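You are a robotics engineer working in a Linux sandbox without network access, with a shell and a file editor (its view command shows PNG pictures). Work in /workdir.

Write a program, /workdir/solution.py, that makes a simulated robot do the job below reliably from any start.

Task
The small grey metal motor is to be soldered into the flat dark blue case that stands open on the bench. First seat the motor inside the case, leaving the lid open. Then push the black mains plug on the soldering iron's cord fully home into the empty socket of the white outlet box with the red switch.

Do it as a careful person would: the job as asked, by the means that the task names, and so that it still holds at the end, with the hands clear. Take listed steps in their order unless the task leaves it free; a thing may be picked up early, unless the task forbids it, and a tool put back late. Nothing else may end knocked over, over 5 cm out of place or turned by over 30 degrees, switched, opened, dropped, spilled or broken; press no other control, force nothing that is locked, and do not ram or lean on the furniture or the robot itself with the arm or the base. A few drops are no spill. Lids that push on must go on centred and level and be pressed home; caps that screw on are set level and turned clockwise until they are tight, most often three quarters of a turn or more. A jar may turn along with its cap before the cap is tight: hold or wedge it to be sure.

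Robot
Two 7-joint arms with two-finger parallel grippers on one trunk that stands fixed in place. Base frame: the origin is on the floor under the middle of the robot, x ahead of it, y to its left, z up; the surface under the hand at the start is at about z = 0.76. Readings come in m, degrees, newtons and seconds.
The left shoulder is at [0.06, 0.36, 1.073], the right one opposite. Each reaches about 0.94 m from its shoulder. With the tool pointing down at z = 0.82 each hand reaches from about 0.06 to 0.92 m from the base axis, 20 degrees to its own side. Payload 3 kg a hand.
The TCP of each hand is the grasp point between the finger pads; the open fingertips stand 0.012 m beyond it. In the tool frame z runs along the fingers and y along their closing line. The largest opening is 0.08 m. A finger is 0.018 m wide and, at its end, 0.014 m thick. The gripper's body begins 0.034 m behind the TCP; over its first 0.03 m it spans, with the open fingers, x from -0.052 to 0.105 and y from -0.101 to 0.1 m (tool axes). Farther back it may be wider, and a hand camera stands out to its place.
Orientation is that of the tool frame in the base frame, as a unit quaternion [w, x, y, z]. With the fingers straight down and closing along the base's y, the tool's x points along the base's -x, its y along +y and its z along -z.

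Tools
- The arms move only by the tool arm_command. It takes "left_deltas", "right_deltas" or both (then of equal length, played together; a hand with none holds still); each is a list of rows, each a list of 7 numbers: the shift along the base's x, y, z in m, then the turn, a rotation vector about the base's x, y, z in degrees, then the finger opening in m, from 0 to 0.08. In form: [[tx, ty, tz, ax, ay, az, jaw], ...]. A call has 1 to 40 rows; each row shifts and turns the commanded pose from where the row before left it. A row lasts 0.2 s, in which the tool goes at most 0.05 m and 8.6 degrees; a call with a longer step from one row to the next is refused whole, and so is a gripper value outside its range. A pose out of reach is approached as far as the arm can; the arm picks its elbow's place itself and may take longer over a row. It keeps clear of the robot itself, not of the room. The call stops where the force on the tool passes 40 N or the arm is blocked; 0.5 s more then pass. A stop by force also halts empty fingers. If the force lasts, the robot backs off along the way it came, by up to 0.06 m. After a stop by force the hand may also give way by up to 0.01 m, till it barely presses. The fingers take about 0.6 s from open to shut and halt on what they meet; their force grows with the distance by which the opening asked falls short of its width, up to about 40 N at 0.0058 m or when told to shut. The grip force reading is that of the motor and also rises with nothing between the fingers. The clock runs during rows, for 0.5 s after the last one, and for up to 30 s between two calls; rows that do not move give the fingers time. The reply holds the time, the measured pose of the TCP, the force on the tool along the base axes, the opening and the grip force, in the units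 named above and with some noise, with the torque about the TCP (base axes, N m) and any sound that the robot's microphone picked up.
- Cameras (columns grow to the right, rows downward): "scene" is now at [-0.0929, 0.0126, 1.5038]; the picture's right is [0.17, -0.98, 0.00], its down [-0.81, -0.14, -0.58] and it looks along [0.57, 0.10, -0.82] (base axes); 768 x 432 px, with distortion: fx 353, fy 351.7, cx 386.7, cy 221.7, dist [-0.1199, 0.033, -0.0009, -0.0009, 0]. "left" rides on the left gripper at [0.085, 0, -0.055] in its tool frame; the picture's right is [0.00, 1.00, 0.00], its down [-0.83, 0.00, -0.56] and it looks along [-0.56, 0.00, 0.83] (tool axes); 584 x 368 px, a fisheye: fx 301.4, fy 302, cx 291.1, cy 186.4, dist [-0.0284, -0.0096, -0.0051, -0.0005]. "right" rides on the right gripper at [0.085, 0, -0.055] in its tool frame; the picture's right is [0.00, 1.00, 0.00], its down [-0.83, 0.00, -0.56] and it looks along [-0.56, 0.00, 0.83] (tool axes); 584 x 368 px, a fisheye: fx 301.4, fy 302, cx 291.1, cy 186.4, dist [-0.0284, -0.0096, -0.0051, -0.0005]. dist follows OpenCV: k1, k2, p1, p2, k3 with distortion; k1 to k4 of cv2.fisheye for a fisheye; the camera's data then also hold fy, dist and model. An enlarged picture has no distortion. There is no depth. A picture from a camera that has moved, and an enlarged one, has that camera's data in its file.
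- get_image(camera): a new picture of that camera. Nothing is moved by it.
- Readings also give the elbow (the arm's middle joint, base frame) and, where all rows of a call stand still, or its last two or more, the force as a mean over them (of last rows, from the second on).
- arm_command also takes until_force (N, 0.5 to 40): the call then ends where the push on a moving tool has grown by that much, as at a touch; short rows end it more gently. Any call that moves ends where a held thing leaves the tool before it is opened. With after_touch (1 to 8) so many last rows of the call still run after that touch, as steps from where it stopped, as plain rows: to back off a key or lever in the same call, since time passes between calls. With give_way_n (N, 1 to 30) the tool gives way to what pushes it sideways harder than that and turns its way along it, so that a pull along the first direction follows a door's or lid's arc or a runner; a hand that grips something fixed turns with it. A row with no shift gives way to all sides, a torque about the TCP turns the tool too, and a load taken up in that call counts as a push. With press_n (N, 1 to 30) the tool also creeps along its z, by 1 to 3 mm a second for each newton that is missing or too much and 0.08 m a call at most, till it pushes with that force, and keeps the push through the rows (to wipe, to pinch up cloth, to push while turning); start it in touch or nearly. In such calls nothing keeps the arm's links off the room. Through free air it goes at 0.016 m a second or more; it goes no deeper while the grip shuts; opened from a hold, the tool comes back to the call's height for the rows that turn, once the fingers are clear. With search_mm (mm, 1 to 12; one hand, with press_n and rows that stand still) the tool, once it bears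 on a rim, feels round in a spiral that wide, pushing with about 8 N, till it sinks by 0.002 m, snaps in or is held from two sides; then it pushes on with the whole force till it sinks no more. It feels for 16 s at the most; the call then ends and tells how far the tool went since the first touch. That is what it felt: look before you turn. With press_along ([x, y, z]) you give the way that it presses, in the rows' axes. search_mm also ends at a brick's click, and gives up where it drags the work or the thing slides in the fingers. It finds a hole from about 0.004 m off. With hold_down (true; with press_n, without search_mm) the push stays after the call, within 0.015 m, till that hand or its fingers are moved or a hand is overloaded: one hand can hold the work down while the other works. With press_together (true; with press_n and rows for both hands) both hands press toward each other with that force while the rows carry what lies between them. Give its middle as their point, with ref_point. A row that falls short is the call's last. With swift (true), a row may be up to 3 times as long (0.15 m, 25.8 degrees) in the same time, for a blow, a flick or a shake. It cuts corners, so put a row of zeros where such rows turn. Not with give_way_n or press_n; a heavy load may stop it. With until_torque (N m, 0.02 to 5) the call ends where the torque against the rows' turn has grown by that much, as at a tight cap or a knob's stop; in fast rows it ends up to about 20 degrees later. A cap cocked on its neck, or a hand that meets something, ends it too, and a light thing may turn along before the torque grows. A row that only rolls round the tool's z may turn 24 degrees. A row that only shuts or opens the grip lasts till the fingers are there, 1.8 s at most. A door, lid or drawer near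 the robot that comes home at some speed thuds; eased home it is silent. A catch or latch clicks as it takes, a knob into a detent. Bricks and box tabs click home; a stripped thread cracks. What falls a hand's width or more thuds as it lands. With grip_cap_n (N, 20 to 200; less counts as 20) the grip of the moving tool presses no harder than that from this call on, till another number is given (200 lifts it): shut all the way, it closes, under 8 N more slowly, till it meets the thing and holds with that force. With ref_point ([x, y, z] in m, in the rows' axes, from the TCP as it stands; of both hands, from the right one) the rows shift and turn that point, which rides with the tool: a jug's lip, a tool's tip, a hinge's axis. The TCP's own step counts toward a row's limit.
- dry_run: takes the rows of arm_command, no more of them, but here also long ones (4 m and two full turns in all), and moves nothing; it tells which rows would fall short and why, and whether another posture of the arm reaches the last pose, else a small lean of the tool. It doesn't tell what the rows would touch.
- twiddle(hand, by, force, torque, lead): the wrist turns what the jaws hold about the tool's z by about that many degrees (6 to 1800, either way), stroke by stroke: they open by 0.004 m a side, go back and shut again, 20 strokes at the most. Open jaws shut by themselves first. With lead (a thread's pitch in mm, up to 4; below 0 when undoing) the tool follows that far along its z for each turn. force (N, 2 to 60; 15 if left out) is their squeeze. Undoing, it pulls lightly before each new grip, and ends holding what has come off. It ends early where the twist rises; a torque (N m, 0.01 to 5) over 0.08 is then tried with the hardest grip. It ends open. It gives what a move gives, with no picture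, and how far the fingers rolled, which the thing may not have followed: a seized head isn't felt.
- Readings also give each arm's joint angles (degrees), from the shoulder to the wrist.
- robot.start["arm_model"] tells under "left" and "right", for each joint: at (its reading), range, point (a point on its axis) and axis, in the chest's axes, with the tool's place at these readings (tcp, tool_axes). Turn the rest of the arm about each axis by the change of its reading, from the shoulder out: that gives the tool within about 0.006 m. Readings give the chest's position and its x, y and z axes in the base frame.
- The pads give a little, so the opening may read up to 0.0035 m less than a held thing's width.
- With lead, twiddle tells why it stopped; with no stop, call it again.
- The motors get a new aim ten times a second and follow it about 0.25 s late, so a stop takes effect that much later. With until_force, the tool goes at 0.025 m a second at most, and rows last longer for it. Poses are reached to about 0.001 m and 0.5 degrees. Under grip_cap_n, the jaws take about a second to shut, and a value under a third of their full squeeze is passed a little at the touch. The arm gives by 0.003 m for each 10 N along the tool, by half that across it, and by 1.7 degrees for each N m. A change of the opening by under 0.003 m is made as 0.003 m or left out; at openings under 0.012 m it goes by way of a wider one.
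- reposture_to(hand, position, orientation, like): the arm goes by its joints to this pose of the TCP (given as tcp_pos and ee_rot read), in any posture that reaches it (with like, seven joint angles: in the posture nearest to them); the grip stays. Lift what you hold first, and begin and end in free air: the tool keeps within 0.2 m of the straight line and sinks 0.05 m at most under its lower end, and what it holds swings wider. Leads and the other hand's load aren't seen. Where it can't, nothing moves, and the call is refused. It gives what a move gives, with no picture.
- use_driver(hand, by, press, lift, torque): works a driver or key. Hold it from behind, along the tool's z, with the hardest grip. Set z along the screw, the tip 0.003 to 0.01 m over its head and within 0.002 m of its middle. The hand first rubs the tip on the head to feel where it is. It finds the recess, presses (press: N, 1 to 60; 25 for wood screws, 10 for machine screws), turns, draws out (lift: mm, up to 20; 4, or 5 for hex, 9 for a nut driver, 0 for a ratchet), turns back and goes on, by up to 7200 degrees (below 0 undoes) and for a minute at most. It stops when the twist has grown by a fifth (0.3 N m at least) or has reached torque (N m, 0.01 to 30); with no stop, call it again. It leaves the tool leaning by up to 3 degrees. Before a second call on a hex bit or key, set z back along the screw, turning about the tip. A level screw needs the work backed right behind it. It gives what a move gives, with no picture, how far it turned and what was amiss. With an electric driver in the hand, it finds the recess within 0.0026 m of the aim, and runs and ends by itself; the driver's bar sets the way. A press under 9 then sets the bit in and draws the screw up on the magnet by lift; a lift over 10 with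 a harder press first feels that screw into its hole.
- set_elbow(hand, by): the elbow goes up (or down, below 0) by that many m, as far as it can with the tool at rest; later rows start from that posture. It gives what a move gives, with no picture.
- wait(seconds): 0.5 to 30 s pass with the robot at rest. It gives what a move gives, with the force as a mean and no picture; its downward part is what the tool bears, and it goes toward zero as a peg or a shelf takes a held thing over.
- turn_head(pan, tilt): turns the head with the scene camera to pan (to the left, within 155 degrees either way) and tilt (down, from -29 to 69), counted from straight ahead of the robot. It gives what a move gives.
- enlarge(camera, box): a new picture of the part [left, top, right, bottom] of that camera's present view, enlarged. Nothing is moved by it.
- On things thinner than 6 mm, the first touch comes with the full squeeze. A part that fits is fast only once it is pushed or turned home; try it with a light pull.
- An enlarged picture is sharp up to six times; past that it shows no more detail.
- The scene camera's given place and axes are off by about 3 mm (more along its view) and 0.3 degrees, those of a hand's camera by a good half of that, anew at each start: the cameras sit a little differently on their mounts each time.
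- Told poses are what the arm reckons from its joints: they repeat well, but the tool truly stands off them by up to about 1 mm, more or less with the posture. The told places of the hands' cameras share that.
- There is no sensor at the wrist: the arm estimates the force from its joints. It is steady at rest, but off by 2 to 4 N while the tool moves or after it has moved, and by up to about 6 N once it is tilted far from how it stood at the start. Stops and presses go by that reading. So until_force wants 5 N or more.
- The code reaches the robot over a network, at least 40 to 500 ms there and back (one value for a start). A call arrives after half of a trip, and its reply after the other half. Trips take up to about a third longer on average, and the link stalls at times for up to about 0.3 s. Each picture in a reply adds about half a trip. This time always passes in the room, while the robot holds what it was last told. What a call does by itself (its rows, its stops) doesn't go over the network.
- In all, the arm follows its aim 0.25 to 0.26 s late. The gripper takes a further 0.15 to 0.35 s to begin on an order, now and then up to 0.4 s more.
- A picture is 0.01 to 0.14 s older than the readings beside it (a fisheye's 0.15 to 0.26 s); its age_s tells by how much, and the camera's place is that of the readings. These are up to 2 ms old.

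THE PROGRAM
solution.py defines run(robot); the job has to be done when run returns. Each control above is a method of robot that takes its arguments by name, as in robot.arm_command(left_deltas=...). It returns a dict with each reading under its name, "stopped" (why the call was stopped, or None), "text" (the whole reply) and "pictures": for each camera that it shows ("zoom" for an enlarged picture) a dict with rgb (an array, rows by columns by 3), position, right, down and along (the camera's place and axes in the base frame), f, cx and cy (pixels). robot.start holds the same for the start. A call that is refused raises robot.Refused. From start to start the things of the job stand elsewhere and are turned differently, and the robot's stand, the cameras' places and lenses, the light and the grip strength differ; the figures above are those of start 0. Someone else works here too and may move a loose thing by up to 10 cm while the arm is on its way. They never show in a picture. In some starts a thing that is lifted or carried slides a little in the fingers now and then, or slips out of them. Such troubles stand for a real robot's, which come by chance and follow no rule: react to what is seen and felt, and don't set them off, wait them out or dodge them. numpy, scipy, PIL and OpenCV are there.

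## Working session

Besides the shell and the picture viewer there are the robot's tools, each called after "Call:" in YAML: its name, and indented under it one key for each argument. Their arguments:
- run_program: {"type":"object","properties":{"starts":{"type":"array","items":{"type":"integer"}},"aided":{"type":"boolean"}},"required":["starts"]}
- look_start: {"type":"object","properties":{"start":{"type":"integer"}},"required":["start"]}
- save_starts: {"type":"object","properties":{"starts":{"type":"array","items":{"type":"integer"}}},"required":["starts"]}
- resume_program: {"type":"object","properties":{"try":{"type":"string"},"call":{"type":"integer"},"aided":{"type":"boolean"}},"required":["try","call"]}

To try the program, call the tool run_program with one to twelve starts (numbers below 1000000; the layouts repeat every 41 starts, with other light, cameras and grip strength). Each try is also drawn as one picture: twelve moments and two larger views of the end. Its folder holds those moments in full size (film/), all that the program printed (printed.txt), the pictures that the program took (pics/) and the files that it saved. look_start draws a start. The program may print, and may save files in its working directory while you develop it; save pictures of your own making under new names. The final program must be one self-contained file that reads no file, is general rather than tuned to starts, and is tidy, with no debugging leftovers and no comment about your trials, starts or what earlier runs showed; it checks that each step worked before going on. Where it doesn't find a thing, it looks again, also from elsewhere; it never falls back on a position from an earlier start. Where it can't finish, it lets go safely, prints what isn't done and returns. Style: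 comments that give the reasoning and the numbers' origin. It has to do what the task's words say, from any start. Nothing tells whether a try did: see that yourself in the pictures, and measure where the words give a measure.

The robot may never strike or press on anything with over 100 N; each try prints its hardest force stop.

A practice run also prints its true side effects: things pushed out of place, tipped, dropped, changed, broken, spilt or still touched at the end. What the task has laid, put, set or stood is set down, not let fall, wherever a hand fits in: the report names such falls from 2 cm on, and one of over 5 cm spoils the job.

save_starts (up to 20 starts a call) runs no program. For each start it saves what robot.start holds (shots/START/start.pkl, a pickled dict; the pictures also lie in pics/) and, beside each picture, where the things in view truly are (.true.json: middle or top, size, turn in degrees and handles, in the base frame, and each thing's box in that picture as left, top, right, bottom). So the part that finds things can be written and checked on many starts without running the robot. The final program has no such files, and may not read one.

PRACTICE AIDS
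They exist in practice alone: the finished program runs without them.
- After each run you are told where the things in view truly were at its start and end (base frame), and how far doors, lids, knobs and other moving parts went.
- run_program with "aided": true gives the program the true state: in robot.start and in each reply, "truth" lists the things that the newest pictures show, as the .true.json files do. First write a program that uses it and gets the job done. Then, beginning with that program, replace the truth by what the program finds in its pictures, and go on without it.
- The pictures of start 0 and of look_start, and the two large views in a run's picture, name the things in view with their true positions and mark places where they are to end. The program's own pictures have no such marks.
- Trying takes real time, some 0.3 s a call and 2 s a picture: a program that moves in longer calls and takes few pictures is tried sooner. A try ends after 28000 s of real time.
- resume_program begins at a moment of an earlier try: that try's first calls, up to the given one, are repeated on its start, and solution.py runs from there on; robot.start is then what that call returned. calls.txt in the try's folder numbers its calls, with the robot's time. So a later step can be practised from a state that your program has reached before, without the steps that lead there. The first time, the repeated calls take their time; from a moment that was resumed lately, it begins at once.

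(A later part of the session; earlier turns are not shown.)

Call:
run_program:
  starts: [173,134,136,137,138,139,140,142,143,146]

```text
start 173: the program ran to its end; ended at 405 s after 232 calls; force stops 0; side effects: none; picture: runs/066_start173/film.png
truly, at the start (base frame, m): small motor middle [0.292, 0.055, 0.77], turned -71.0 degrees; flat bit case middle [0.71, 0.073, 0.768], turned 12.0 degrees; soldering iron plug middle [0.66, -0.068, 0.781], turned -89.0 degrees; socket middle [0.885, 0.04, 0.79], turned -90.0 degrees; blue bottle cap middle [0.75, -0.295, 0.871], turned -90.0 degrees; white solvent dish middle [0.59, -0.29, 0.777], turned -90.0 degrees; alcohol bottle middle [0.75, -0.295, 0.818], turned -90.0 degrees; steel parts dish middle [0.67, -0.18, 0.77], turned -90.0 degrees; spliced stiff wire middle [0.772, -0.194, 0.763], turned -82.0 degrees; soldering iron cord middle [0.566, 0.253, 0.765]; large screwdriver middle [0.71, 0.335, 0.771], turned -15.0 degrees; bit case lid middle [0.667, 0.063, 0.816], turned to 95.0 degrees (shut 0.0, open 95.0); nipper handle middle [0.715, 0.34, 0.778], turned to 29.8 degrees (shut 0.0, open 30.0); small screwdriver middle [0.733, 0.292, 0.767], turned -18.0 degrees; wire nippers middle [0.708, 0.387, 0.767], turned 5.0 degrees; test lamp middle [0.84, -0.145, 0.784], turned -85.0 degrees
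truly, at the end (base frame, m): small motor middle [0.714, 0.109, 0.775], turned 17.0 degrees; flat bit case middle [0.708, 0.07, 0.768], turned 13.0 degrees; soldering iron plug middle [0.885, 0.04, 0.804], turned -90.0 degrees; socket middle [0.885, 0.04, 0.79], turned -90.0 degrees; blue bottle cap middle [0.75, -0.295, 0.871], turned -90.0 degrees; soldering iron cord middle [0.647, 0.264, 0.771]; steel parts dish middle [0.67, -0.18, 0.77], turned -90.0 degrees; large screwdriver middle [0.71, 0.335, 0.771], turned -15.0 degrees; white solvent dish middle [0.59, -0.29, 0.777], turned -90.0 degrees; nipper handle middle [0.715, 0.34, 0.778], turned to 29.8 degrees (shut 0.0, open 30.0); bit case lid middle [0.666, 0.061, 0.816], turned to 95.0 degrees (shut 0.0, open 95.0); alcohol bottle middle [0.75, -0.295, 0.818], turned -90.0 degrees; small screwdriver middle [0.733, 0.292, 0.767], turned -18.0 degrees; wire nippers middle [0.708, 0.387, 0.767], turned 5.0 degrees; spliced stiff wire middle [0.772, -0.194, 0.763], turned -82.0 degrees; red test probe middle [0.77, 0.368, 0.77], turned -137.0 degrees
truly, parts that move: bit case lid turns from 0 (shut) to 95 (open) degrees: 95 at the start, 94.9 to 95 on the way, 95 at the end; nipper handle turns from 0 (shut) to 30 (open) degrees: 29.8 at the start, 29.8 to 29.8 on the way, 29.8 at the end; iron temperature wheel turns from -125 (shut) to 125 (open) degrees: 25 at the start, 25 to 25 on the way, 25 at the end; tweezer leaf turns from 0 (shut) to 3 (open) degrees: 3.2 at the start, 3.2 to 3.2 on the way, 3.2 at the end; bench outlet switch turns from -12 (shut) to 12 (open) degrees: -12 at the start, -12 to -12 on the way, -12 at the end; stand solder reel turns from -720 (shut) to 720 (open) degrees: 0 at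 the start, 0 to 0 on the way, 0 at the end; cells drawer slides from 0 (shut) to 105 (open) mm: 0 at the start, 0 to 0 on the way, 0 at the end; capacitors drawer slides from 0 (shut) to 105 (open) mm: 0 at the start, 0 to 0 on the way, 0 at the end
Setback: the case isn't where it was
Done.

start 134: the program ran to its end; ended at 164 s after 112 calls; force stops 0; side effects: none; picture: runs/066_start134/film.png
truly, at the start (base frame, m): small motor middle [0.377, -0.005, 0.77], turned 73.0 degrees; flat bit case middle [0.638, 0.152, 0.768], turned -91.0 degrees; soldering iron plug middle [0.682, 0.062, 0.781], turned 155.0 degrees; socket middle [0.885, 0.04, 0.79], turned -90.0 degrees; bit case lid middle [0.639, 0.196, 0.816], turned to 95.0 degrees (shut 0.0, open 95.0); large screwdriver middle [0.71, 0.335, 0.771], turned -15.0 degrees; soldering iron cord middle [0.611, 0.307, 0.765]; nipper handle middle [0.715, 0.34, 0.778], turned to 29.8 degrees (shut 0.0, open 30.0); wire nippers middle [0.708, 0.387, 0.767], turned 5.0 degrees; small screwdriver middle [0.733, 0.292, 0.767], turned -18.0 degrees; red test probe middle [0.77, 0.368, 0.77], turned -137.0 degrees; blue bottle cap middle [0.75, -0.295, 0.871], turned -90.0 degrees; black test probe middle [0.759, 0.439, 0.766], turned 10.0 degrees; red meter plug middle [0.781, 0.492, 0.793], turned -87.0 degrees; old toothbrush middle [0.793, 0.354, 0.767], turned -37.0 degrees; white solvent dish middle [0.59, -0.29, 0.777], turned -90.0 degrees
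truly, at the end (base frame, m): small motor middle [0.637, 0.149, 0.775], turned 89.0 degrees; flat bit case middle [0.638, 0.152, 0.768], turned -91.0 degrees; soldering iron plug middle [0.885, 0.04, 0.804], turned -90.0 degrees; socket middle [0.885, 0.04, 0.79], turned -90.0 degrees; bit case lid middle [0.639, 0.196, 0.816], turned to 95.0 degrees (shut 0.0, open 95.0); blue bottle cap middle [0.75, -0.295, 0.871], turned -90.0 degrees; soldering iron cord middle [0.642, 0.269, 0.773]; steel parts dish middle [0.67, -0.18, 0.77], turned -90.0 degrees; large screwdriver middle [0.71, 0.335, 0.771], turned -15.0 degrees; white solvent dish middle [0.59, -0.29, 0.777], turned -90.0 degrees; nipper handle middle [0.715, 0.34, 0.778], turned to 29.8 degrees (shut 0.0, open 30.0); alcohol bottle middle [0.75, -0.295, 0.818], turned -90.0 degrees; small screwdriver middle [0.733, 0.292, 0.767], turned -18.0 degrees; spliced stiff wire middle [0.772, -0.194, 0.763], turned -82.0 degrees; wire nippers middle [0.708, 0.387, 0.767], turned 5.0 degrees; red test probe middle [0.77, 0.368, 0.77], turned -137.0 degrees
truly, parts that move: bit case lid turns from 0 (shut) to 95 (open) degrees: 95 at the start, 95 to 95 on the way, 95 at the end; nipper handle turns from 0 (shut) to 30 (open) degrees: 29.8 at the start, 29.8 to 29.8 on the way, 29.8 at the end; iron temperature wheel turns from -125 (shut) to 125 (open) degrees: 25 at the start, 25 to 25 on the way, 25 at the end; tweezer leaf turns from 0 (shut) to 3 (open) degrees: 3.2 at the start, 3.2 to 3.2 on the way, 3.2 at the end; bench outlet switch turns from -12 (shut) to 12 (open) degrees: -12 at the start, -12 to -12 on the way, -12 at the end; stand solder reel turns from -720 (shut) to 720 (open) degrees: 0 at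 the start, 0 to 0 on the way, 0 at the end; cells drawer slides from 0 (shut) to 105 (open) mm: 0 at the start, 0 to 0 on the way, 0 at the end; salvage drawer slides from 0 (shut) to 105 (open) mm: 0 at the start, 0 to 0 on the way, 0 at the end
Done.

start 136: the program ran to its end; ended at 301 s after 199 calls; force stops 1, the hardest at 49 N; side effects: none; picture: runs/066_start136/film.png
truly, at the start (base frame, m): small motor middle [0.361, 0.098, 0.77], turned 40.0 degrees; flat bit case middle [0.575, 0.021, 0.768], turned 64.0 degrees; soldering iron plug middle [0.692, 0.072, 0.781], turned 76.0 degrees; socket middle [0.885, 0.04, 0.79], turned -90.0 degrees; blue bottle cap middle [0.75, -0.295, 0.871], turned -90.0 degrees; large screwdriver middle [0.71, 0.335, 0.771], turned -15.0 degrees; soldering iron cord middle [0.614, 0.295, 0.765]; nipper handle middle [0.715, 0.34, 0.778], turned to 29.8 degrees (shut 0.0, open 30.0); small screwdriver middle [0.733, 0.292, 0.767], turned -18.0 degrees; wire nippers middle [0.708, 0.387, 0.767], turned 5.0 degrees; alcohol bottle middle [0.75, -0.295, 0.818], turned -90.0 degrees; red test probe middle [0.77, 0.368, 0.77], turned -137.0 degrees; steel parts dish middle [0.67, -0.18, 0.77], turned -90.0 degrees; old toothbrush middle [0.793, 0.354, 0.767], turned -37.0 degrees; black test probe middle [0.759, 0.439, 0.766], turned 10.0 degrees; bit case lid middle [0.556, -0.019, 0.816], turned to 95.0 degrees (shut 0.0, open 95.0)
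truly, at the end (base frame, m): small motor middle [0.571, 0.017, 0.775], turned -117.0 degrees; flat bit case middle [0.575, 0.021, 0.768], turned 64.0 degrees; soldering iron plug middle [0.885, 0.04, 0.804], turned -90.0 degrees; socket middle [0.885, 0.04, 0.79], turned -90.0 degrees; blue bottle cap middle [0.75, -0.295, 0.871], turned -90.0 degrees; bit case lid middle [0.556, -0.019, 0.816], turned to 95.0 degrees (shut 0.0, open 95.0); soldering iron cord middle [0.628, 0.261, 0.768]; steel parts dish middle [0.67, -0.18, 0.77], turned -90.0 degrees; large screwdriver middle [0.71, 0.335, 0.771], turned -15.0 degrees; white solvent dish middle [0.59, -0.29, 0.777], turned -90.0 degrees; nipper handle middle [0.715, 0.34, 0.778], turned to 29.8 degrees (shut 0.0, open 30.0); alcohol bottle middle [0.75, -0.295, 0.818], turned -90.0 degrees; small screwdriver middle [0.733, 0.292, 0.767], turned -18.0 degrees; wire nippers middle [0.708, 0.387, 0.767], turned 5.0 degrees; spliced stiff wire middle [0.772, -0.194, 0.763], turned -82.0 degrees; red test probe middle [0.77, 0.368, 0.77], turned -137.0 degrees
truly, parts that move: nipper handle turns from 0 (shut) to 30 (open) degrees: 29.8 at the start, 29.8 to 29.8 on the way, 29.8 at the end; bit case lid turns from 0 (shut) to 95 (open) degrees: 95 at the start, 95 to 95 on the way, 95 at the end; tweezer leaf turns from 0 (shut) to 3 (open) degrees: 3.2 at the start, 3.2 to 3.2 on the way, 3.2 at the end; iron temperature wheel turns from -125 (shut) to 125 (open) degrees: 25 at the start, 25 to 25 on the way, 25 at the end; bench outlet switch turns from -12 (shut) to 12 (open) degrees: -12 at the start, -12 to -12 on the way, -12 at the end; stand solder reel turns from -720 (shut) to 720 (open) degrees: 0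 at the start, 0 to 0 on the way, 0 at the end; cells drawer slides from 0 (shut) to 105 (open) mm: 0 at the start, 0 to 0 on the way, 0 at the end; salvage drawer slides from 0 (shut) to 105 (open) mm: 0 at the start, 0 to 0 on the way, 0 at the end
Setback: stopped in row 15 (left hand): the held thing left the tool; the commanded pose is now the measured one
Setback: stopped in row 8 (left hand): the held thing left the tool; the commanded pose is now the measured one
Done.

start 137: the program ran to its end; ended at 211 s after 143 calls; force stops 0; side effects: none; picture: runs/066_start137/film.png
truly, at the start (base frame, m): small motor middle [0.374, 0.117, 0.77], turned -155.0 degrees; flat bit case middle [0.675, -0.202, 0.768], turned -128.0 degrees; soldering iron plug middle [0.688, -0.067, 0.781], turned 179.0 degrees; socket middle [0.885, -0.16, 0.79], turned -90.0 degrees; large screwdriver middle [0.71, 0.135, 0.771], turned -15.0 degrees; soldering iron cord middle [0.601, 0.102, 0.764]; steel parts dish middle [0.67, -0.38, 0.77], turned -90.0 degrees; blue bottle cap middle [0.75, -0.495, 0.871], turned -90.0 degrees; bit case lid middle [0.702, -0.167, 0.816], turned to 95.0 degrees (shut 0.0, open 95.0); nipper handle middle [0.715, 0.14, 0.778], turned to 29.8 degrees (shut 0.0, open 30.0); wire nippers middle [0.708, 0.187, 0.767], turned 5.0 degrees; white solvent dish middle [0.59, -0.49, 0.777], turned -90.0 degrees; small screwdriver middle [0.733, 0.092, 0.767], turned -18.0 degrees; black meter lead middle [0.673, 0.331, 0.763]; alcohol bottle middle [0.75, -0.495, 0.818], turned -90.0 degrees; black test probe middle [0.759, 0.239, 0.766], turned 10.0 degrees
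truly, at the end (base frame, m): small motor middle [0.673, -0.203, 0.775], turned 51.0 degrees; flat bit case middle [0.675, -0.202, 0.768], turned -128.0 degrees; soldering iron plug middle [0.885, -0.16, 0.804], turned -90.0 degrees; socket middle [0.885, -0.16, 0.79], turned -90.0 degrees; blue bottle cap middle [0.75, -0.495, 0.871], turned -90.0 degrees; soldering iron cord middle [0.641, 0.08, 0.766]; steel parts dish middle [0.67, -0.38, 0.77], turned -90.0 degrees; large screwdriver middle [0.71, 0.135, 0.771], turned -15.0 degrees; white solvent dish middle [0.59, -0.49, 0.777], turned -90.0 degrees; nipper handle middle [0.715, 0.14, 0.778], turned to 29.8 degrees (shut 0.0, open 30.0); alcohol bottle middle [0.75, -0.495, 0.818], turned -90.0 degrees; small screwdriver middle [0.733, 0.092, 0.767], turned -18.0 degrees; bit case lid middle [0.702, -0.167, 0.816], turned to 95.0 degrees (shut 0.0, open 95.0); wire nippers middle [0.708, 0.187, 0.767], turned 5.0 degrees; spliced stiff wire middle [0.772, -0.394, 0.763], turned -82.0 degrees; red test probe middle [0.77, 0.169, 0.77], turned -137.0 degrees
truly, parts that move: bit case lid turns from 0 (shut) to 95 (open) degrees: 95 at the start, 95 to 95 on the way, 95 at the end; nipper handle turns from 0 (shut) to 30 (open) degrees: 29.8 at the start, 29.8 to 29.8 on the way, 29.8 at the end; iron temperature wheel turns from -125 (shut) to 125 (open) degrees: 25 at the start, 25 to 25 on the way, 25 at the end; bench outlet switch turns from -12 (shut) to 12 (open) degrees: -12 at the start, -12 to -12 on the way, -12 at the end; tweezer leaf turns from 0 (shut) to 3 (open) degrees: 3.2 at the start, 3.2 to 3.2 on the way, 3.2 at the end; stand solder reel turns from -720 (shut) to 720 (open) degrees: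 0 at the start, 0 to 0 on the way, 0 at the end; parts box lid turns from 0 (shut) to 110 (open) degrees: 91 at the start, 91 to 91 on the way, 91 at the end
Setback: the motor isn't where it was
Done.

start 138: the program ran to its end; ended at 750 s after 593 calls; force stops 0; side effects: nippers was pushed out of place; big screwdriver was pushed out of place; picture: runs/066_start138/film.png
truly, at the start (base frame, m): small motor middle [0.348, 0.189, 0.77], turned -104.0 degrees; flat bit case middle [0.645, -0.104, 0.768], turned -119.0 degrees; soldering iron plug middle [0.718, 0.007, 0.781], turned 126.0 degrees; socket middle [0.885, -0.06, 0.79], turned -90.0 degrees; large screwdriver middle [0.71, 0.235, 0.771], turned -15.0 degrees; soldering iron cord middle [0.613, 0.194, 0.764]; white solvent dish middle [0.59, -0.39, 0.777], turned -90.0 degrees; nipper handle middle [0.715, 0.24, 0.778], turned to 29.8 degrees (shut 0.0, open 30.0); steel parts dish middle [0.67, -0.28, 0.77], turned -90.0 degrees; wire nippers middle [0.708, 0.287, 0.767], turned 5.0 degrees; bit case lid middle [0.666, -0.066, 0.816], turned to 95.0 degrees (shut 0.0, open 95.0); blue bottle cap middle [0.75, -0.395, 0.871], turned -90.0 degrees; small screwdriver middle [0.733, 0.192, 0.767], turned -18.0 degrees; black test probe middle [0.759, 0.339, 0.766], turned 10.0 degrees; black meter lead middle [0.673, 0.431, 0.763]; red test probe middle [0.77, 0.268, 0.77], turned -137.0 degrees
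truly, at the end (base frame, m): small motor middle [0.348, 0.189, 0.77], turned -104.0 degrees; flat bit case middle [0.645, -0.104, 0.768], turned -119.0 degrees; soldering iron plug middle [0.718, 0.007, 0.781], turned 126.0 degrees; socket middle [0.885, -0.06, 0.79], turned -90.0 degrees; blue bottle cap middle [0.75, -0.395, 0.871], turned -90.0 degrees; soldering iron cord middle [0.613, 0.194, 0.764]; steel parts dish middle [0.67, -0.28, 0.77], turned -90.0 degrees; white solvent dish middle [0.59, -0.39, 0.777], turned -90.0 degrees; alcohol bottle middle [0.75, -0.395, 0.818], turned -90.0 degrees; nipper handle middle [0.689, 0.251, 0.769], turned to 29.8 degrees (shut 0.0, open 30.0); small screwdriver middle [0.728, 0.193, 0.767], turned -32.0 degrees; bit case lid middle [0.666, -0.066, 0.816], turned to 95.0 degrees (shut 0.0, open 95.0); large screwdriver middle [0.732, 0.262, 0.771], turned -37.0 degrees; spliced stiff wire middle [0.772, -0.294, 0.763], turned -82.0 degrees; wire nippers middle [0.713, 0.293, 0.771], turned -33.0 degrees; red test probe middle [0.784, 0.26, 0.771], turned -125.0 degrees
truly, parts that move: nipper handle turns from 0 (shut) to 30 (open) degrees: 29.8 at the start, 29.8 to 29.8 on the way, 29.8 at the end; bit case lid turns from 0 (shut) to 95 (open) degrees: 95 at the start, 95 to 95 on the way, 95 at the end; tweezer leaf turns from 0 (shut) to 3 (open) degrees: 3.2 at the start, 3.2 to 3.2 on the way, 3.2 at the end; iron temperature wheel turns from -125 (shut) to 125 (open) degrees: 25 at the start, 25 to 25 on the way, 25 at the end; bench outlet switch turns from -12 (shut) to 12 (open) degrees: -12 at the start, -12 to -12 on the way, -12 at the end; parts box lid turns from 0 (shut) to 110 (open) degrees: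 91 at the start, 91 to 91 on the way, 91 at the end; multimeter dial turns from -150 (shut) to 150 (open) degrees: -60 at the start, -60 to -60 on the way, -60 at the end
Setback: the motor isn't where it was
Setback: the motor isn't where it was
Setback: the motor isn't where it was
Setback: the motor isn't where it was
Setback: the motor isn't where it was
Setback: the motor isn't where it was
Setback: the motor isn't where it was
Setback: the fingers didn't close on the motor as they should
Setback: the motor isn't where it was
Setback: the fingers didn't close on the motor as they should
Setback: the motor didn't come down on the case's floor
Setback: the motor isn't where it was
Not done, as last seen: the motor isn't seated in the case; the plug isn't home in the socket

start 139: the program ran to its end; ended at 226 s after 114 calls; force stops 0; side effects: none; picture: runs/066_start139/film.png
truly, at the start (base frame, m): small motor middle [0.475, 0.012, 0.77], turned 158.0 degrees; flat bit case middle [0.628, 0.019, 0.768], turned -52.0 degrees; soldering iron plug middle [0.552, 0.201, 0.781], turned 5.0 degrees; socket middle [0.885, 0.09, 0.79], turned -90.0 degrees; blue bottle cap middle [0.75, -0.245, 0.871], turned -90.0 degrees; alcohol bottle middle [0.75, -0.245, 0.818], turned -90.0 degrees; steel parts dish middle [0.67, -0.13, 0.77], turned -90.0 degrees; white solvent dish middle [0.59, -0.24, 0.777], turned -90.0 degrees; spliced stiff wire middle [0.772, -0.144, 0.763], turned -82.0 degrees; bit case lid middle [0.601, 0.054, 0.816], turned to 95.0 degrees (shut 0.0, open 95.0); soldering iron cord middle [0.574, 0.333, 0.765]; test lamp middle [0.84, -0.095, 0.784], turned -85.0 degrees; large screwdriver middle [0.71,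 0.385, 0.771], turned -15.0 degrees; small screwdriver middle [0.733, 0.342, 0.767], turned -18.0 degrees; nipper handle middle [0.715, 0.39, 0.778], turned to 29.8 degrees (shut 0.0, open 30.0); bench outlet switch middle [0.886, 0.024, 0.796], turned to -12.0 degrees (shut -12.0, open 12.0)
truly, at the end (base frame, m): small motor middle [0.635, 0.006, 0.775], turned -52.0 degrees; flat bit case middle [0.628, 0.019, 0.768], turned -52.0 degrees; soldering iron plug middle [0.885, 0.09, 0.804], turned -90.0 degrees; socket middle [0.885, 0.09, 0.79], turned -90.0 degrees; blue bottle cap middle [0.75, -0.245, 0.871], turned -90.0 degrees; soldering iron cord middle [0.617, 0.317, 0.769]; bit case lid middle [0.601, 0.054, 0.816], turned to 95.0 degrees (shut 0.0, open 95.0); steel parts dish middle [0.67, -0.13, 0.77], turned -90.0 degrees; large screwdriver middle [0.71, 0.385, 0.771], turned -15.0 degrees; white solvent dish middle [0.59, -0.24, 0.777], turned -90.0 degrees; nipper handle middle [0.715, 0.39, 0.778], turned to 29.8 degrees (shut 0.0, open 30.0); alcohol bottle middle [0.75, -0.245, 0.818], turned -90.0 degrees; small screwdriver middle [0.733, 0.342, 0.767], turned -18.0 degrees; spliced stiff wire middle [0.772, -0.144, 0.763], turned -82.0 degrees; wire nippers middle [0.708, 0.437, 0.767], turned 5.0 degrees; red test probe middle [0.77, 0.419, 0.77], turned -137.0 degrees
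truly, parts that move: bit case lid turns from 0 (shut) to 95 (open) degrees: 95 at the start, 95 to 95 on the way, 95 at the end; nipper handle turns from 0 (shut) to 30 (open) degrees: 29.8 at the start, 29.8 to 29.8 on the way, 29.8 at the end; bench outlet switch turns from -12 (shut) to 12 (open) degrees: -12 at the start, -12 to -12 on the way, -12 at the end; tweezer leaf turns from 0 (shut) to 3 (open) degrees: 3.2 at the start, 3.2 to 3.2 on the way, 3.2 at the end; stand solder reel turns from -720 (shut) to 720 (open) degrees: 0 at the start, 0 to 0 on the way, 0 at the end; cells drawer slides from 0 (shut) to 105 (open) mm: 0 at the start, 0 to 0 on the way, 0 at the end; salvage drawer slides from 0 (shut) to 105 (open) mm: 0 at the start, 0 to 0 on the way, 0 at the end; sleeves drawer slides from 0 (shut) to 105 (open) mm: 0 at the start, 0 to 0 on the way, 0 at the end
Done.

start 140: the program ran to its end; ended at 174 s after 113 calls; force stops 0; side effects: none; picture: runs/066_start140/film.png
truly, at the start (base frame, m): small motor middle [0.415, 0.155, 0.77], turned -146.0 degrees; flat bit case middle [0.742, -0.155, 0.768], turned 167.0 degrees; soldering iron plug middle [0.616, -0.067, 0.781], turned 108.0 degrees; socket middle [0.935, -0.11, 0.79], turned -90.0 degrees; large screwdriver middle [0.76, 0.185, 0.771], turned -15.0 degrees; soldering iron cord middle [0.642, 0.14, 0.765]; nipper handle middle [0.765, 0.19, 0.778], turned to 29.8 degrees (shut 0.0, open 30.0); wire nippers middle [0.758, 0.237, 0.767], turned 5.0 degrees; small screwdriver middle [0.783, 0.142, 0.767], turned -18.0 degrees; red test probe middle [0.82, 0.218, 0.77], turned -137.0 degrees; black test probe middle [0.809, 0.289, 0.766],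 turned 10.0 degrees; old toothbrush middle [0.843, 0.204, 0.767], turned -37.0 degrees; red meter plug middle [0.83, 0.342, 0.793], turned -87.0 degrees; black meter plug middle [0.83, 0.36, 0.793], turned -87.0 degrees; black meter lead middle [0.723, 0.381, 0.763]; tweezer leaf middle [0.752, 0.379, 0.769], turned to 3.2 degrees (shut 0.0, open 3.0)
truly, at the end (base frame, m): small motor middle [0.735, -0.152, 0.775], turned 167.0 degrees; flat bit case middle [0.742, -0.155, 0.768], turned 167.0 degrees; soldering iron plug middle [0.935, -0.11, 0.804], turned -90.0 degrees; socket middle [0.935, -0.11, 0.79], turned -90.0 degrees; blue bottle cap middle [0.8, -0.445, 0.871], turned -90.0 degrees; soldering iron cord middle [0.673, 0.137, 0.768]; steel parts dish middle [0.72, -0.33, 0.77], turned -90.0 degrees; large screwdriver middle [0.76, 0.185, 0.771], turned -15.0 degrees; white solvent dish middle [0.64, -0.44, 0.777], turned -90.0 degrees; nipper handle middle [0.765, 0.19, 0.778], turned to 29.8 degrees (shut 0.0, open 30.0); bit case lid middle [0.785, -0.165, 0.816], turned to 95.0 degrees (shut 0.0, open 95.0); alcohol bottle middle [0.8, -0.445, 0.818], turned -90.0 degrees; small screwdriver middle [0.783, 0.142, 0.767], turned -18.0 degrees; wire nippers middle [0.758, 0.237, 0.767], turned 5.0 degrees; spliced stiff wire middle [0.822, -0.344, 0.763], turned -82.0 degrees; red test probe middle [0.82, 0.218, 0.77], turned -137.0 degrees
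truly, parts that move: nipper handle turns from 0 (shut) to 30 (open) degrees: 29.8 at the start, 29.8 to 29.8 on the way, 29.8 at the end; tweezer leaf turns from 0 (shut) to 3 (open) degrees: 3.2 at the start, 3.2 to 3.2 on the way, 3.2 at the end; bit case lid turns from 0 (shut) to 95 (open) degrees: 95 at the start, 95 to 95 on the way, 95 at the end; bench outlet switch turns from -12 (shut) to 12 (open) degrees: -12 at the start, -12 to -12 on the way, -12 at the end; stand solder reel turns from -720 (shut) to 720 (open) degrees: 0 at the start, 0 to 0 on the way, 0 at the end; parts box lid turns from 0 (shut) to 110 (open) degrees: 91 at the start, 91 to 91 on the way, 91 at the end
Done.

start 142: the program ran to its end; ended at 242 s after 124 calls; force stops 0; side effects: none; picture: runs/066_start142/film.png
truly, at the start (base frame, m): small motor middle [0.446, -0.125, 0.77], turned -29.0 degrees; flat bit case middle [0.551, -0.096, 0.768], turned -116.0 degrees; soldering iron plug middle [0.692, -0.075, 0.781], turned 44.0 degrees; socket middle [0.885, -0.01, 0.79], turned -90.0 degrees; soldering iron cord middle [0.605, 0.193, 0.764]; blue bottle cap middle [0.75, -0.345, 0.871], turned -90.0 degrees; bit case lid middle [0.57, -0.057, 0.816], turned to 95.0 degrees (shut 0.0, open 95.0); large screwdriver middle [0.71, 0.285, 0.771], turned -15.0 degrees; small screwdriver middle [0.733, 0.242, 0.767], turned -18.0 degrees; white solvent dish middle [0.59, -0.34, 0.777], turned -90.0 degrees; nipper handle middle [0.715, 0.29, 0.778], turned to 29.8 degrees (shut 0.0, open 30.0); alcohol bottle middle [0.75, -0.345, 0.818], turned -90.0 degrees; steel parts dish middle [0.67, -0.23, 0.77], turned -90.0 degrees; wire nippers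 middle [0.708, 0.337, 0.767], turned 5.0 degrees; red test probe middle [0.77, 0.318, 0.77], turned -137.0 degrees; old toothbrush middle [0.793, 0.304, 0.767], turned -37.0 degrees
truly, at the end (base frame, m): small motor middle [0.552, -0.092, 0.775], turned 64.0 degrees; flat bit case middle [0.551, -0.096, 0.768], turned -116.0 degrees; soldering iron plug middle [0.885, -0.01, 0.804], turned -90.0 degrees; socket middle [0.885, -0.01, 0.79], turned -90.0 degrees; blue bottle cap middle [0.75, -0.345, 0.871], turned -90.0 degrees; soldering iron cord middle [0.65, 0.196, 0.769]; bit case lid middle [0.57, -0.057, 0.816], turned to 95.0 degrees (shut 0.0, open 95.0); steel parts dish middle [0.67, -0.23, 0.77], turned -90.0 degrees; large screwdriver middle [0.71, 0.285, 0.771], turned -15.0 degrees; white solvent dish middle [0.59, -0.34, 0.777], turned -90.0 degrees; nipper handle middle [0.715, 0.29, 0.778], turned to 29.8 degrees (shut 0.0, open 30.0); alcohol bottle middle [0.75, -0.345, 0.818], turned -90.0 degrees; small screwdriver middle [0.733, 0.242, 0.767], turned -18.0 degrees; wire nippers middle [0.708, 0.337, 0.767], turned 5.0 degrees; spliced stiff wire middle [0.772, -0.244, 0.763], turned -82.0 degrees; red test probe middle [0.77, 0.318, 0.77], turned -138.0 degrees
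truly, parts that move: bit case lid turns from 0 (shut) to 95 (open) degrees: 95 at the start, 95 to 95 on the way, 95 at the end; nipper handle turns from 0 (shut) to 30 (open) degrees: 29.8 at the start, 29.8 to 29.8 on the way, 29.8 at the end; iron temperature wheel turns from -125 (shut) to 125 (open) degrees: 25 at the start, 25 to 25 on the way, 25 at the end; bench outlet switch turns from -12 (shut) to 12 (open) degrees: -12 at the start, -12 to -12 on the way, -12 at the end; stand solder reel turns from -720 (shut) to 720 (open) degrees: 0 at the start, 0 to 0 on the way, 0 at the end; parts box lid turns from 0 (shut) to 110 (open) degrees: 91 at the start, 91 to 91 on the way, 91 at the end
Done.

start 143: the program ran to its end; ended at 292 s after 198 calls; force stops 0; side effects: none; picture: runs/066_start143/film.png
truly, at the start (base frame, m): small motor middle [0.292, 0.102, 0.77], turned -143.0 degrees; flat bit case middle [0.554, 0.136, 0.768], turned 84.0 degrees; soldering iron plug middle [0.73, 0.04, 0.781], turned 59.0 degrees; socket middle [0.885, 0.04, 0.79], turned -90.0 degrees; bit case lid middle [0.549, 0.092, 0.816], turned to 95.0 degrees (shut 0.0, open 95.0); steel parts dish middle [0.67, -0.18, 0.77], turned -90.0 degrees; white solvent dish middle [0.59, -0.29, 0.777], turned -90.0 degrees; large screwdriver middle [0.71, 0.335, 0.771], turned -15.0 degrees; blue bottle cap middle [0.75, -0.295, 0.871], turned -90.0 degrees; soldering iron cord middle [0.61, 0.28, 0.765]; nipper handle middle [0.715, 0.34, 0.778], turned to 29.8 degrees (shut 0.0, open 30.0); wire nippers middle [0.708, 0.387, 0.767], turned 5.0 degrees; alcohol bottle middle [0.75, -0.295, 0.818], turned -90.0 degrees; spliced stiff wire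 middle [0.772, -0.194, 0.763], turned -82.0 degrees; small screwdriver middle [0.733, 0.292, 0.767], turned -18.0 degrees; red test probe middle [0.77, 0.369, 0.77], turned -137.0 degrees
truly, at the end (base frame, m): small motor middle [0.553, 0.134, 0.775], turned -96.0 degrees; flat bit case middle [0.554, 0.136, 0.768], turned 84.0 degrees; soldering iron plug middle [0.885, 0.04, 0.804], turned -90.0 degrees; socket middle [0.885, 0.04, 0.79], turned -90.0 degrees; blue bottle cap middle [0.75, -0.295, 0.871], turned -90.0 degrees; bit case lid middle [0.549, 0.092, 0.816], turned to 95.0 degrees (shut 0.0, open 95.0); soldering iron cord middle [0.624, 0.281, 0.767]; steel parts dish middle [0.67, -0.18, 0.77], turned -90.0 degrees; large screwdriver middle [0.71, 0.335, 0.771], turned -15.0 degrees; white solvent dish middle [0.59, -0.29, 0.777], turned -90.0 degrees; alcohol bottle middle [0.75, -0.295, 0.818], turned -90.0 degrees; nipper handle middle [0.715, 0.34, 0.778], turned to 29.8 degrees (shut 0.0, open 30.0); small screwdriver middle [0.733, 0.292, 0.767], turned -18.0 degrees; spliced stiff wire middle [0.772, -0.194, 0.763], turned -82.0 degrees; wire nippers middle [0.708, 0.387, 0.767], turned 5.0 degrees; red test probe middle [0.77, 0.369, 0.77], turned -137.0 degrees
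truly, parts that move: bit case lid turns from 0 (shut) to 95 (open) degrees: 95 at the start, 95 to 95 on the way, 95 at the end; nipper handle turns from 0 (shut) to 30 (open) degrees: 29.8 at the start, 29.8 to 29.8 on the way, 29.8 at the end; tweezer leaf turns from 0 (shut) to 3 (open) degrees: 3.2 at the start, 3.2 to 3.2 on the way, 3.2 at the end; iron temperature wheel turns from -125 (shut) to 125 (open) degrees: 25 at the start, 25 to 25 on the way, 25 at the end; bench outlet switch turns from -12 (shut) to 12 (open) degrees: -12 at the start, -12 to -12 on the way, -12 at the end; stand solder reel turns from -720 (shut) to 720 (open) degrees: 0 at the start, 0 to 0 on the way, 0 at the end; salvage drawer slides from 0 (shut) to 105 (open) mm: 0 at the start, 0 to 0 on the way, 0 at the end; cells drawer slides from 0 (shut) to 105 (open) mm: 0 at the start, 0 to 0 on the way, 0 at the end
Setback: the motor isn't where it was
Done.

start 146: the program ran to its end; ended at 272 s after 144 calls; force stops 0; side effects: none; picture: runs/066_start146/film.png
truly, at the start (base frame, m): small motor middle [0.658, 0.058, 0.77], turned -28.0 degrees; flat bit case middle [0.799, 0.051, 0.768], turned 66.0 degrees; soldering iron plug middle [0.672, 0.144, 0.781], turned -66.0 degrees; socket middle [0.935, 0.09, 0.79], turned -90.0 degrees; blue bottle cap middle [0.8, -0.245, 0.871], turned -90.0 degrees; white solvent dish middle [0.64, -0.24, 0.777], turned -90.0 degrees; steel parts dish middle [0.72, -0.13, 0.77], turned -90.0 degrees; alcohol bottle middle [0.8, -0.245, 0.818], turned -90.0 degrees; bit case lid middle [0.781, 0.011, 0.816], turned to 95.0 degrees (shut 0.0, open 95.0); soldering iron cord middle [0.628, 0.331,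 0.765]; spliced stiff wire middle [0.822, -0.144, 0.763], turned -82.0 degrees; large screwdriver middle [0.76, 0.385, 0.771], turned -15.0 degrees; test lamp middle [0.89, -0.095, 0.784], turned -85.0 degrees; nipper handle middle [0.765, 0.39, 0.778], turned to 29.8 degrees (shut 0.0, open 30.0); small screwdriver middle [0.783, 0.342, 0.767], turned -18.0 degrees; wire nippers middle [0.758, 0.437, 0.767], turned 5.0 degrees
truly, at the end (base frame, m): small motor middle [0.797, 0.055, 0.775], turned 91.0 degrees; flat bit case middle [0.799, 0.051, 0.768], turned 66.0 degrees; soldering iron plug middle [0.935, 0.09, 0.804], turned -90.0 degrees; socket middle [0.935, 0.09, 0.79], turned -90.0 degrees; blue bottle cap middle [0.8, -0.245, 0.871], turned -90.0 degrees; soldering iron cord middle [0.682, 0.323, 0.767]; steel parts dish middle [0.72, -0.13, 0.77], turned -90.0 degrees; large screwdriver middle [0.76, 0.385, 0.771], turned -15.0 degrees; bit case lid middle [0.781, 0.011, 0.816], turned to 95.0 degrees (shut 0.0, open 95.0); white solvent dish middle [0.64, -0.24, 0.777], turned -90.0 degrees; nipper handle middle [0.765, 0.39, 0.778], turned to 29.8 degrees (shut 0.0, open 30.0); alcohol bottle middle [0.8, -0.245, 0.818], turned -90.0 degrees; small screwdriver middle [0.783, 0.342, 0.767], turned -18.0 degrees; wire nippers middle [0.758, 0.437, 0.767], turned 5.0 degrees; spliced stiff wire middle [0.822, -0.144, 0.763], turned -82.0 degrees; red test probe middle [0.82, 0.419, 0.77], turned -137.0 degrees
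truly, parts that move: bit case lid turns from 0 (shut) to 95 (open) degrees: 95 at the start, 95 to 95 on the way, 95 at the end; nipper handle turns from 0 (shut) to 30 (open) degrees: 29.8 at the start, 29.8 to 29.8 on the way, 29.8 at the end; iron temperature wheel turns from -125 (shut) to 125 (open) degrees: 25 at the start, 25 to 25 on the way, 25 at the end; bench outlet switch turns from -12 (shut) to 12 (open) degrees: -12 at the start, -12 to -12 on the way, -12 at the end; tweezer leaf turns from 0 (shut) to 3 (open) degrees: 3.2 at the start, 3.2 to 3.2 on the way, 3.2 at the end; stand solder reel turns from -720 (shut) to 720 (open) degrees: 0 at the start, 0 to 0 on the way, 0 at the end; salvage drawer slides from 0 (shut) to 105 (open) mm: 0 at the start, 0 to 0 on the way, 0 at the end; sleeves drawer slides from 0 (shut) to 105 (open) mm: 0 at the start, 0 to 0 on the way, 0 at the end
Setback: the motor isn't where it was
Done.
```

```bash
cd /workdir && ls runs/066_start138/pics | grep png | head -70 | tr '\n' ' '; python3 - <<'E'
import cv2,numpy as np,glob
fs=sorted(glob.glob('runs/066_start138/pics/*.png'))
sel=[f for f in fs if 'zoom' not in f][4:7]+[fs[10]]+fs[14:22]
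print(sel)
ims=[cv2.resize(cv2.imread(f),(440,290)) for f in sel]
cv2.imwrite('/tmp/a.png',np.vstack([np.hstack(ims[i:i+3]) for i in range(0,12,3)]))
E
cat src/b_fit.py
```

```text
000_left.png 000_right.png 000_scene.png 007_scene.png 008_zoom.png 014_left.png 015_right.png 016_zoom.png 017_zoom.png 018_scene.png 019_zoom.png 020_zoom.png 022_zoom.png 023_zoom.png 024_zoom.png 025_zoom.png 026_zoom.png 036_left.png 037_zoom.png 043_left.png 044_right.png 045_scene.png 046_zoom.png 047_zoom.png 048_zoom.png 050_zoom.png 051_zoom.png 052_zoom.png 053_zoom.png 065_left.png 066_zoom.png 072_left.png 073_right.png 074_scene.png 075_zoom.png 076_zoom.png 077_zoom.png 078_zoom.png 079_zoom.png 081_zoom.png 082_zoom.png 092_left.png 093_zoom.png 099_left.png 100_right.png 101_scene.png 102_zoom.png 103_zoom.png 104_zoom.png 105_zoom.png 106_zoom.png 107_zoom.png 108_zoom.png 119_left.png 120_zoom.png 126_left.png 127_right.png 128_scene.png 129_zoom.png 130_zoom.png 131_zoom.png 132_zoom.png 133_zoom.png 134_zoom.png 135_zoom.png 136_zoom.png 137_zoom.png 138_zoom.png 139_zoom.png 141_zoom.png ['runs/066_start138/pics/014_left.png', 'runs/066_start138/pics/015_right.png', 'runs/066_start138/pics/018_scene.png', 'runs/066_start138/pics/019_zoom.png', 'runs/066_start138/pics/024_zoom.png', 'runs/066_start138/pics/025_zoom.png', 'runs/066_start138/pics/026_zoom.png', 'runs/066_start138/pics/036_left.png', 'runs/066_start138/pics/037_zoom.png', 'runs/066_start138/pics/043_left.png', 'runs/066_start138/pics/044_right.png', 'runs/066_start138/pics/045_scene.png']
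# ---------------------------------------------------------------- pictures

def log_colours(rgb):
    """Brightness, redness and blueness as logarithms, so that the exposure,
    which changes with every picture, drops out of the last two."""
    red, green, blue = np.moveaxis(np.log(rgb + 2.0), -1, 0)
    return (red + green + blue) / 3, red - green, blue - red


def project(picture, points):
    """Columns and rows of the points in a picture; NaN outside its lens's field."""
    rays = points - picture["position"]
    x, y, z = (rays @ picture[axis] for axis in ("right", "down", "along"))
    k, slant = picture.get("dist"), np.arctan2(np.hypot(x, y), z)
    if picture.get("model") == "fisheye":
        scale = slant * np.polyval([*k[::-1], 1], slant ** 2) / np.hypot(x, y).clip(1e-9)
        u, v, field = x * scale, y * scale, np.radians(55)      # dark corners beyond
    else:
        u, v, field = x / z.clip(1e-3), y / z.clip(1e-3), np.radians(60)
        if picture.get("model") == "radial":
            r2 = u * u + v * v
            scale = np.polyval([k[4], k[1], k[0], 1], r2) + 2 * (k[2] * v + k[3] * u)
            u, v = u * scale + k[3] * r2, v * scale + k[2] * r2
    pixels = np.array([picture["cx"] + picture["f"] * u, picture["cy"] + picture.get("fy", picture["f"]) * v])
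    return np.where(slant < field, pixels, np.nan)


def sample_image(picture, image, points):
    """The image's values at the points; large grids go in slices, to spare memory."""
    if points.size > 300000:
        return np.concatenate([sample_image(picture, image, part) for part in np.array_split(points, 8)])
    return ndimage.map_coordinates(image, np.nan_to_num(project(picture, points)[::-1], nan=-9), order=1, cval=np.nan)


class Shot:
    """A picture as three measures, each from the yellow mat as that camera sees it.
    cool: 0 on the mat and about that on the wood, 0.27 on white, 0.4 on the motor
    and the plug, 0.55 to 0.9 on the case.
    red: 0.15 on the wood, over 0.6 on the switch.
    shade, the darkness against the 6 cm around: 0.5 in shadows, over 1.1 on the
    plug if it lies on the mat."""

    def __init__(self, camera, picture, tint, target, hands, looseness):
        self.camera, self.picture, self.eye = camera, picture, np.array(picture["position"])
        self.hands, self.looseness = hands, looseness
        self.pixel = np.linalg.norm(target - self.eye) / picture["f"]       # its size at the target
        if picture.get("model") != "fisheye":
            self.pixel *= max(unit(target - self.eye) @ picture["along"], 0.5) ** 1.5
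        self.light, red, blue = log_colours(cv2.GaussianBlur(picture["rgb"].astype(np.float32), (0, 0), 1))
        self.red, self.cool = red - tint[0], blue - tint[1]
        dull = ndimage.grey_opening(self.light, round(0.008 / self.pixel) | 1)      # without the shiny pins
        self.shade = (ndimage.grey_closing(dull, round(0.06 / self.pixel) | 1, mode="nearest") - self.light).clip(0)
        grey, not_blue = self.cool - self.red.clip(0), np.clip((0.7 - self.cool) / 0.2, 0, 1)
        self.looks = {"case": self.cool.clip(0, 0.5),
                      "plug": (grey + 0.4 * self.shade).clip(0, 0.8) * not_blue,
                      "motor": (grey + 0.2 * self.shade).clip(0, 0.5) * not_blue}

    def at(self, image, points):
        return sample_image(self.picture, image, points)

    def hidden(self, points, blocks, margin=0.003):
        """Which of the points lie behind a hand or a block (origin, axes, boxes)."""
        flat = points.reshape(-1, 3)
        hidden = np.zeros(len(flat), bool)
        for origin, axes, boxes in self.hands + blocks:
            boxes = boxes + [-margin, margin] - ((self.eye - origin) @ axes)[:, None]
            boxes = boxes[(boxes.prod(2) > 0).any(1)]       # not the camera's own housing
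            scales = 1 / (axes.T @ (flat - self.eye).T + 1e-12)
            for part in np.array_split(boxes, 1 + len(boxes) * len(flat) // 100000):
                low, high = part[..., :1] * scales, part[..., 1:] * scales
                enter, leave = np.minimum(low, high).max(1), np.maximum(low, high).min(1)
                hidden |= (enter.clip(0) < leave.clip(None, 1)).any(0)
        return hidden.reshape(points.shape[:-1])


def block(origin, axes, size):
    return origin, axes, np.array([-size / 2, size / 2]).T[None]


# ---------------------------------------------------------- fitting outlines

def rod(radius, start, end):
    """Points round both ends of a cylinder that runs along x or z."""
    ring = radius * level(np.arange(0, 360, 15.0)[:, None])
    if start[0] != end[0]:
        ring = ring[:, ::-1]
    return np.r_[ring + start, ring + end]


def rounded_box(size, radius):
    ball = unit(box_skin(np.ones(3), 0.13))
    return np.sign(ball) * (size / 2 - radius) + radius * ball


# The plug's round edges mirror the bench, so it looks 0.5 mm smaller than it is.
RIGID_PARTS = {
    "motor": [rod(MOTOR_RADIUS, (-MOTOR_BODY / 2, 0, 0), (MOTOR_BODY / 2, 0, 0)),
              rod(0.001, (MOTOR_BODY / 2, 0, 0), (MOTOR_BODY / 2 + MOTOR_SHAFT, 0, 0))],
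    "plug": [rounded_box(PLUG - 0.0005, PLUG_ROUNDING),
             rod(RELIEF_RADIUS, (0, 0, RELIEF_END[2]), RELIEF_END),
             *(rod(PIN_RADIUS, (0, y, 0), (0, y, TIPS[2])) for y in (-PIN_SPACING / 2, PIN_SPACING / 2))]}


def convex_parts(thing, poses):
    """The corners of each part of a thing, in each of the poses."""
    if thing == "case":
        tray, lid = corners(CASE, UP * CASE[2] / 2), corners(LID)
        return [np.array([on_case(case, tray) for case in poses]), np.array([on_lid(case, lid) for case in poses])]
    return [poses[:, None, :3] + part @ thing_axes(poses).swapaxes(1, 2) for part in RIGID_PARTS[thing]]


def outline(parts, eye, step):
    """Points along the outline of the parts as seen from the eye, in each of the
    poses, and the outward normals there. The first pose picks the points."""
    pieces, cones = [], []
    for part in parts:
        middle, rays = part[0].mean(0), part[0] - eye
        ahead, *across = np.linalg.svd([middle - eye])[2]
        flat = rays @ np.transpose(across) / (rays @ ahead)[:, None]
        hull = cv2.convexHull(flat.astype(np.float32), returnPoints=False)[:, 0]
        ring = part[:, np.r_[hull, hull[0]]]
        sides = np.diff(ring, axis=1)
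        normals = np.cross(sides[0], unit(rays[hull]))
        ends = np.r_[0, np.cumsum(np.linalg.norm(normals, axis=1))]
        normals = unit(normals) * np.sign((normals @ (eye - middle)).sum())
        side, share = np.divmod(np.interp(np.arange(0, ends[-1], step), ends, np.arange(len(ends))), 1)
        side = side.astype(int)
        pieces.append((ring[:, side] + sides[:, side] * share[:, None], normals[side]))
        cones.append(normals)
    points, normals = np.concatenate([p for p, _ in pieces], 1), np.concatenate([n for _, n in pieces])
    outer = np.all([((points[0] - eye) @ cone.T).max(1) > -1e-4 for cone in cones], axis=0)
    return points[:, outer], normals[outer]


def find_edges(shot, image, points, normals, window):
    """How far out from each point the image drops within the window, and how
    clearly (0 to 1; NaN outside the picture). A drop of 0.25 is a clear edge."""
    profiles = shot.at(image, points[:, None] + normals[:, None] * np.linspace(-window, window, 12)[:, None])
    outer = profiles[:, -2:].mean(1)
    drop = profiles[:, :2].mean(1) - outer
    share = np.clip((profiles - outer[:, None]) / drop.clip(0.01)[:, None], 0, 1).mean(1)
    offset = 2 * share - 1
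    return offset * window * 12 / 11, np.clip(drop / 0.25, 0, 1) * (1 - offset ** 2)


class Fit(namedtuple("Fit", "pose match seen views")):
    """Seen is the length of outline in view, match the share of it that shows as
    an edge, views the number of shots with 3 cm of it or more."""

    def worth(self):
        return (self.match - 0.3) * self.seen


BROAD, COARSE, FINE = (25, 25, 18, 18, 12), (8, 8, 6, 6, 4, 4, 3), (4, 3, 3, 2, 2, 1.5, 1.5, 1.2, 1.2)     # windows, mm


def fit(thing, start, spread, shots, blocks, windows, floor=None):
    """The pose at which a thing's outline lies on the edges in the shots, by
    Gauss-Newton steps within ever narrower windows. Spread is how sure the start
    is. Besides the pose, each shot has four unknowns: its camera's error of
    place, and up to a pixel by which blur swells the thing. With a floor (a
    height), the thing is drawn to rest on it."""
    count, step = len(start), 0.006 if thing == "case" else 0.002
    state = np.zeros(count + 4 * len(shots))       # in units of each unknown's spread
    for window in windows:
        parts = convex_parts(thing, start + spread * (state[:count] + 0.01 * np.eye(count + 1, count, -1)))
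        rows, misses, hits = [np.eye(len(state))], [-state], []
        for shot, own in zip(shots, range(count, len(state), 4)):
            points, normals = outline(parts, shot.eye, step)
            spots = points[0] + shot.looseness * state[own:own + 3] + shot.pixel * state[own + 3] * normals
            reach = max(window / 1000, 3.5 * shot.pixel)
            offsets, clear = find_edges(shot, shot.looks[thing], spots, normals, reach)
            seen = np.isfinite(clear) & ~shot.hidden(points[0], blocks)
            row = np.zeros((len(spots), len(state)))
            row[:, :count] = ((points[1:] - points[0]) * normals).sum(2).T / 0.01
            row[:, own:own + 3], row[:, own + 3] = shot.looseness * normals, shot.pixel
            weights = clear[seen] / (0.6 * reach)
            rows.append(row[seen] * weights[:, None])
            misses.append(offsets[seen] * weights)
            hits.append(clear[seen])
        if floor is not None:
            lowest = np.concatenate(parts, 1)[..., 2].min(1) - floor
            leeway = np.hypot(0.0015, max(lowest[0], 0) / 2)       # it may lie on the cord or a rim
            rows.append([np.pad((lowest[1:] - lowest[0]) / 0.01, (0, 4 * len(shots))) / leeway])
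            misses.append([-lowest[0] / leeway])
        rows = np.concatenate(rows)
        state += np.linalg.solve(rows.T @ rows, rows.T @ np.concatenate(misses))
    views, hits = sum(len(hit) * step > 0.03 for hit in hits), np.concatenate(hits)
    return Fit(start + spread * state[:count], hits.sum() / max(len(hits), 1), len(hits) * step, views)
```

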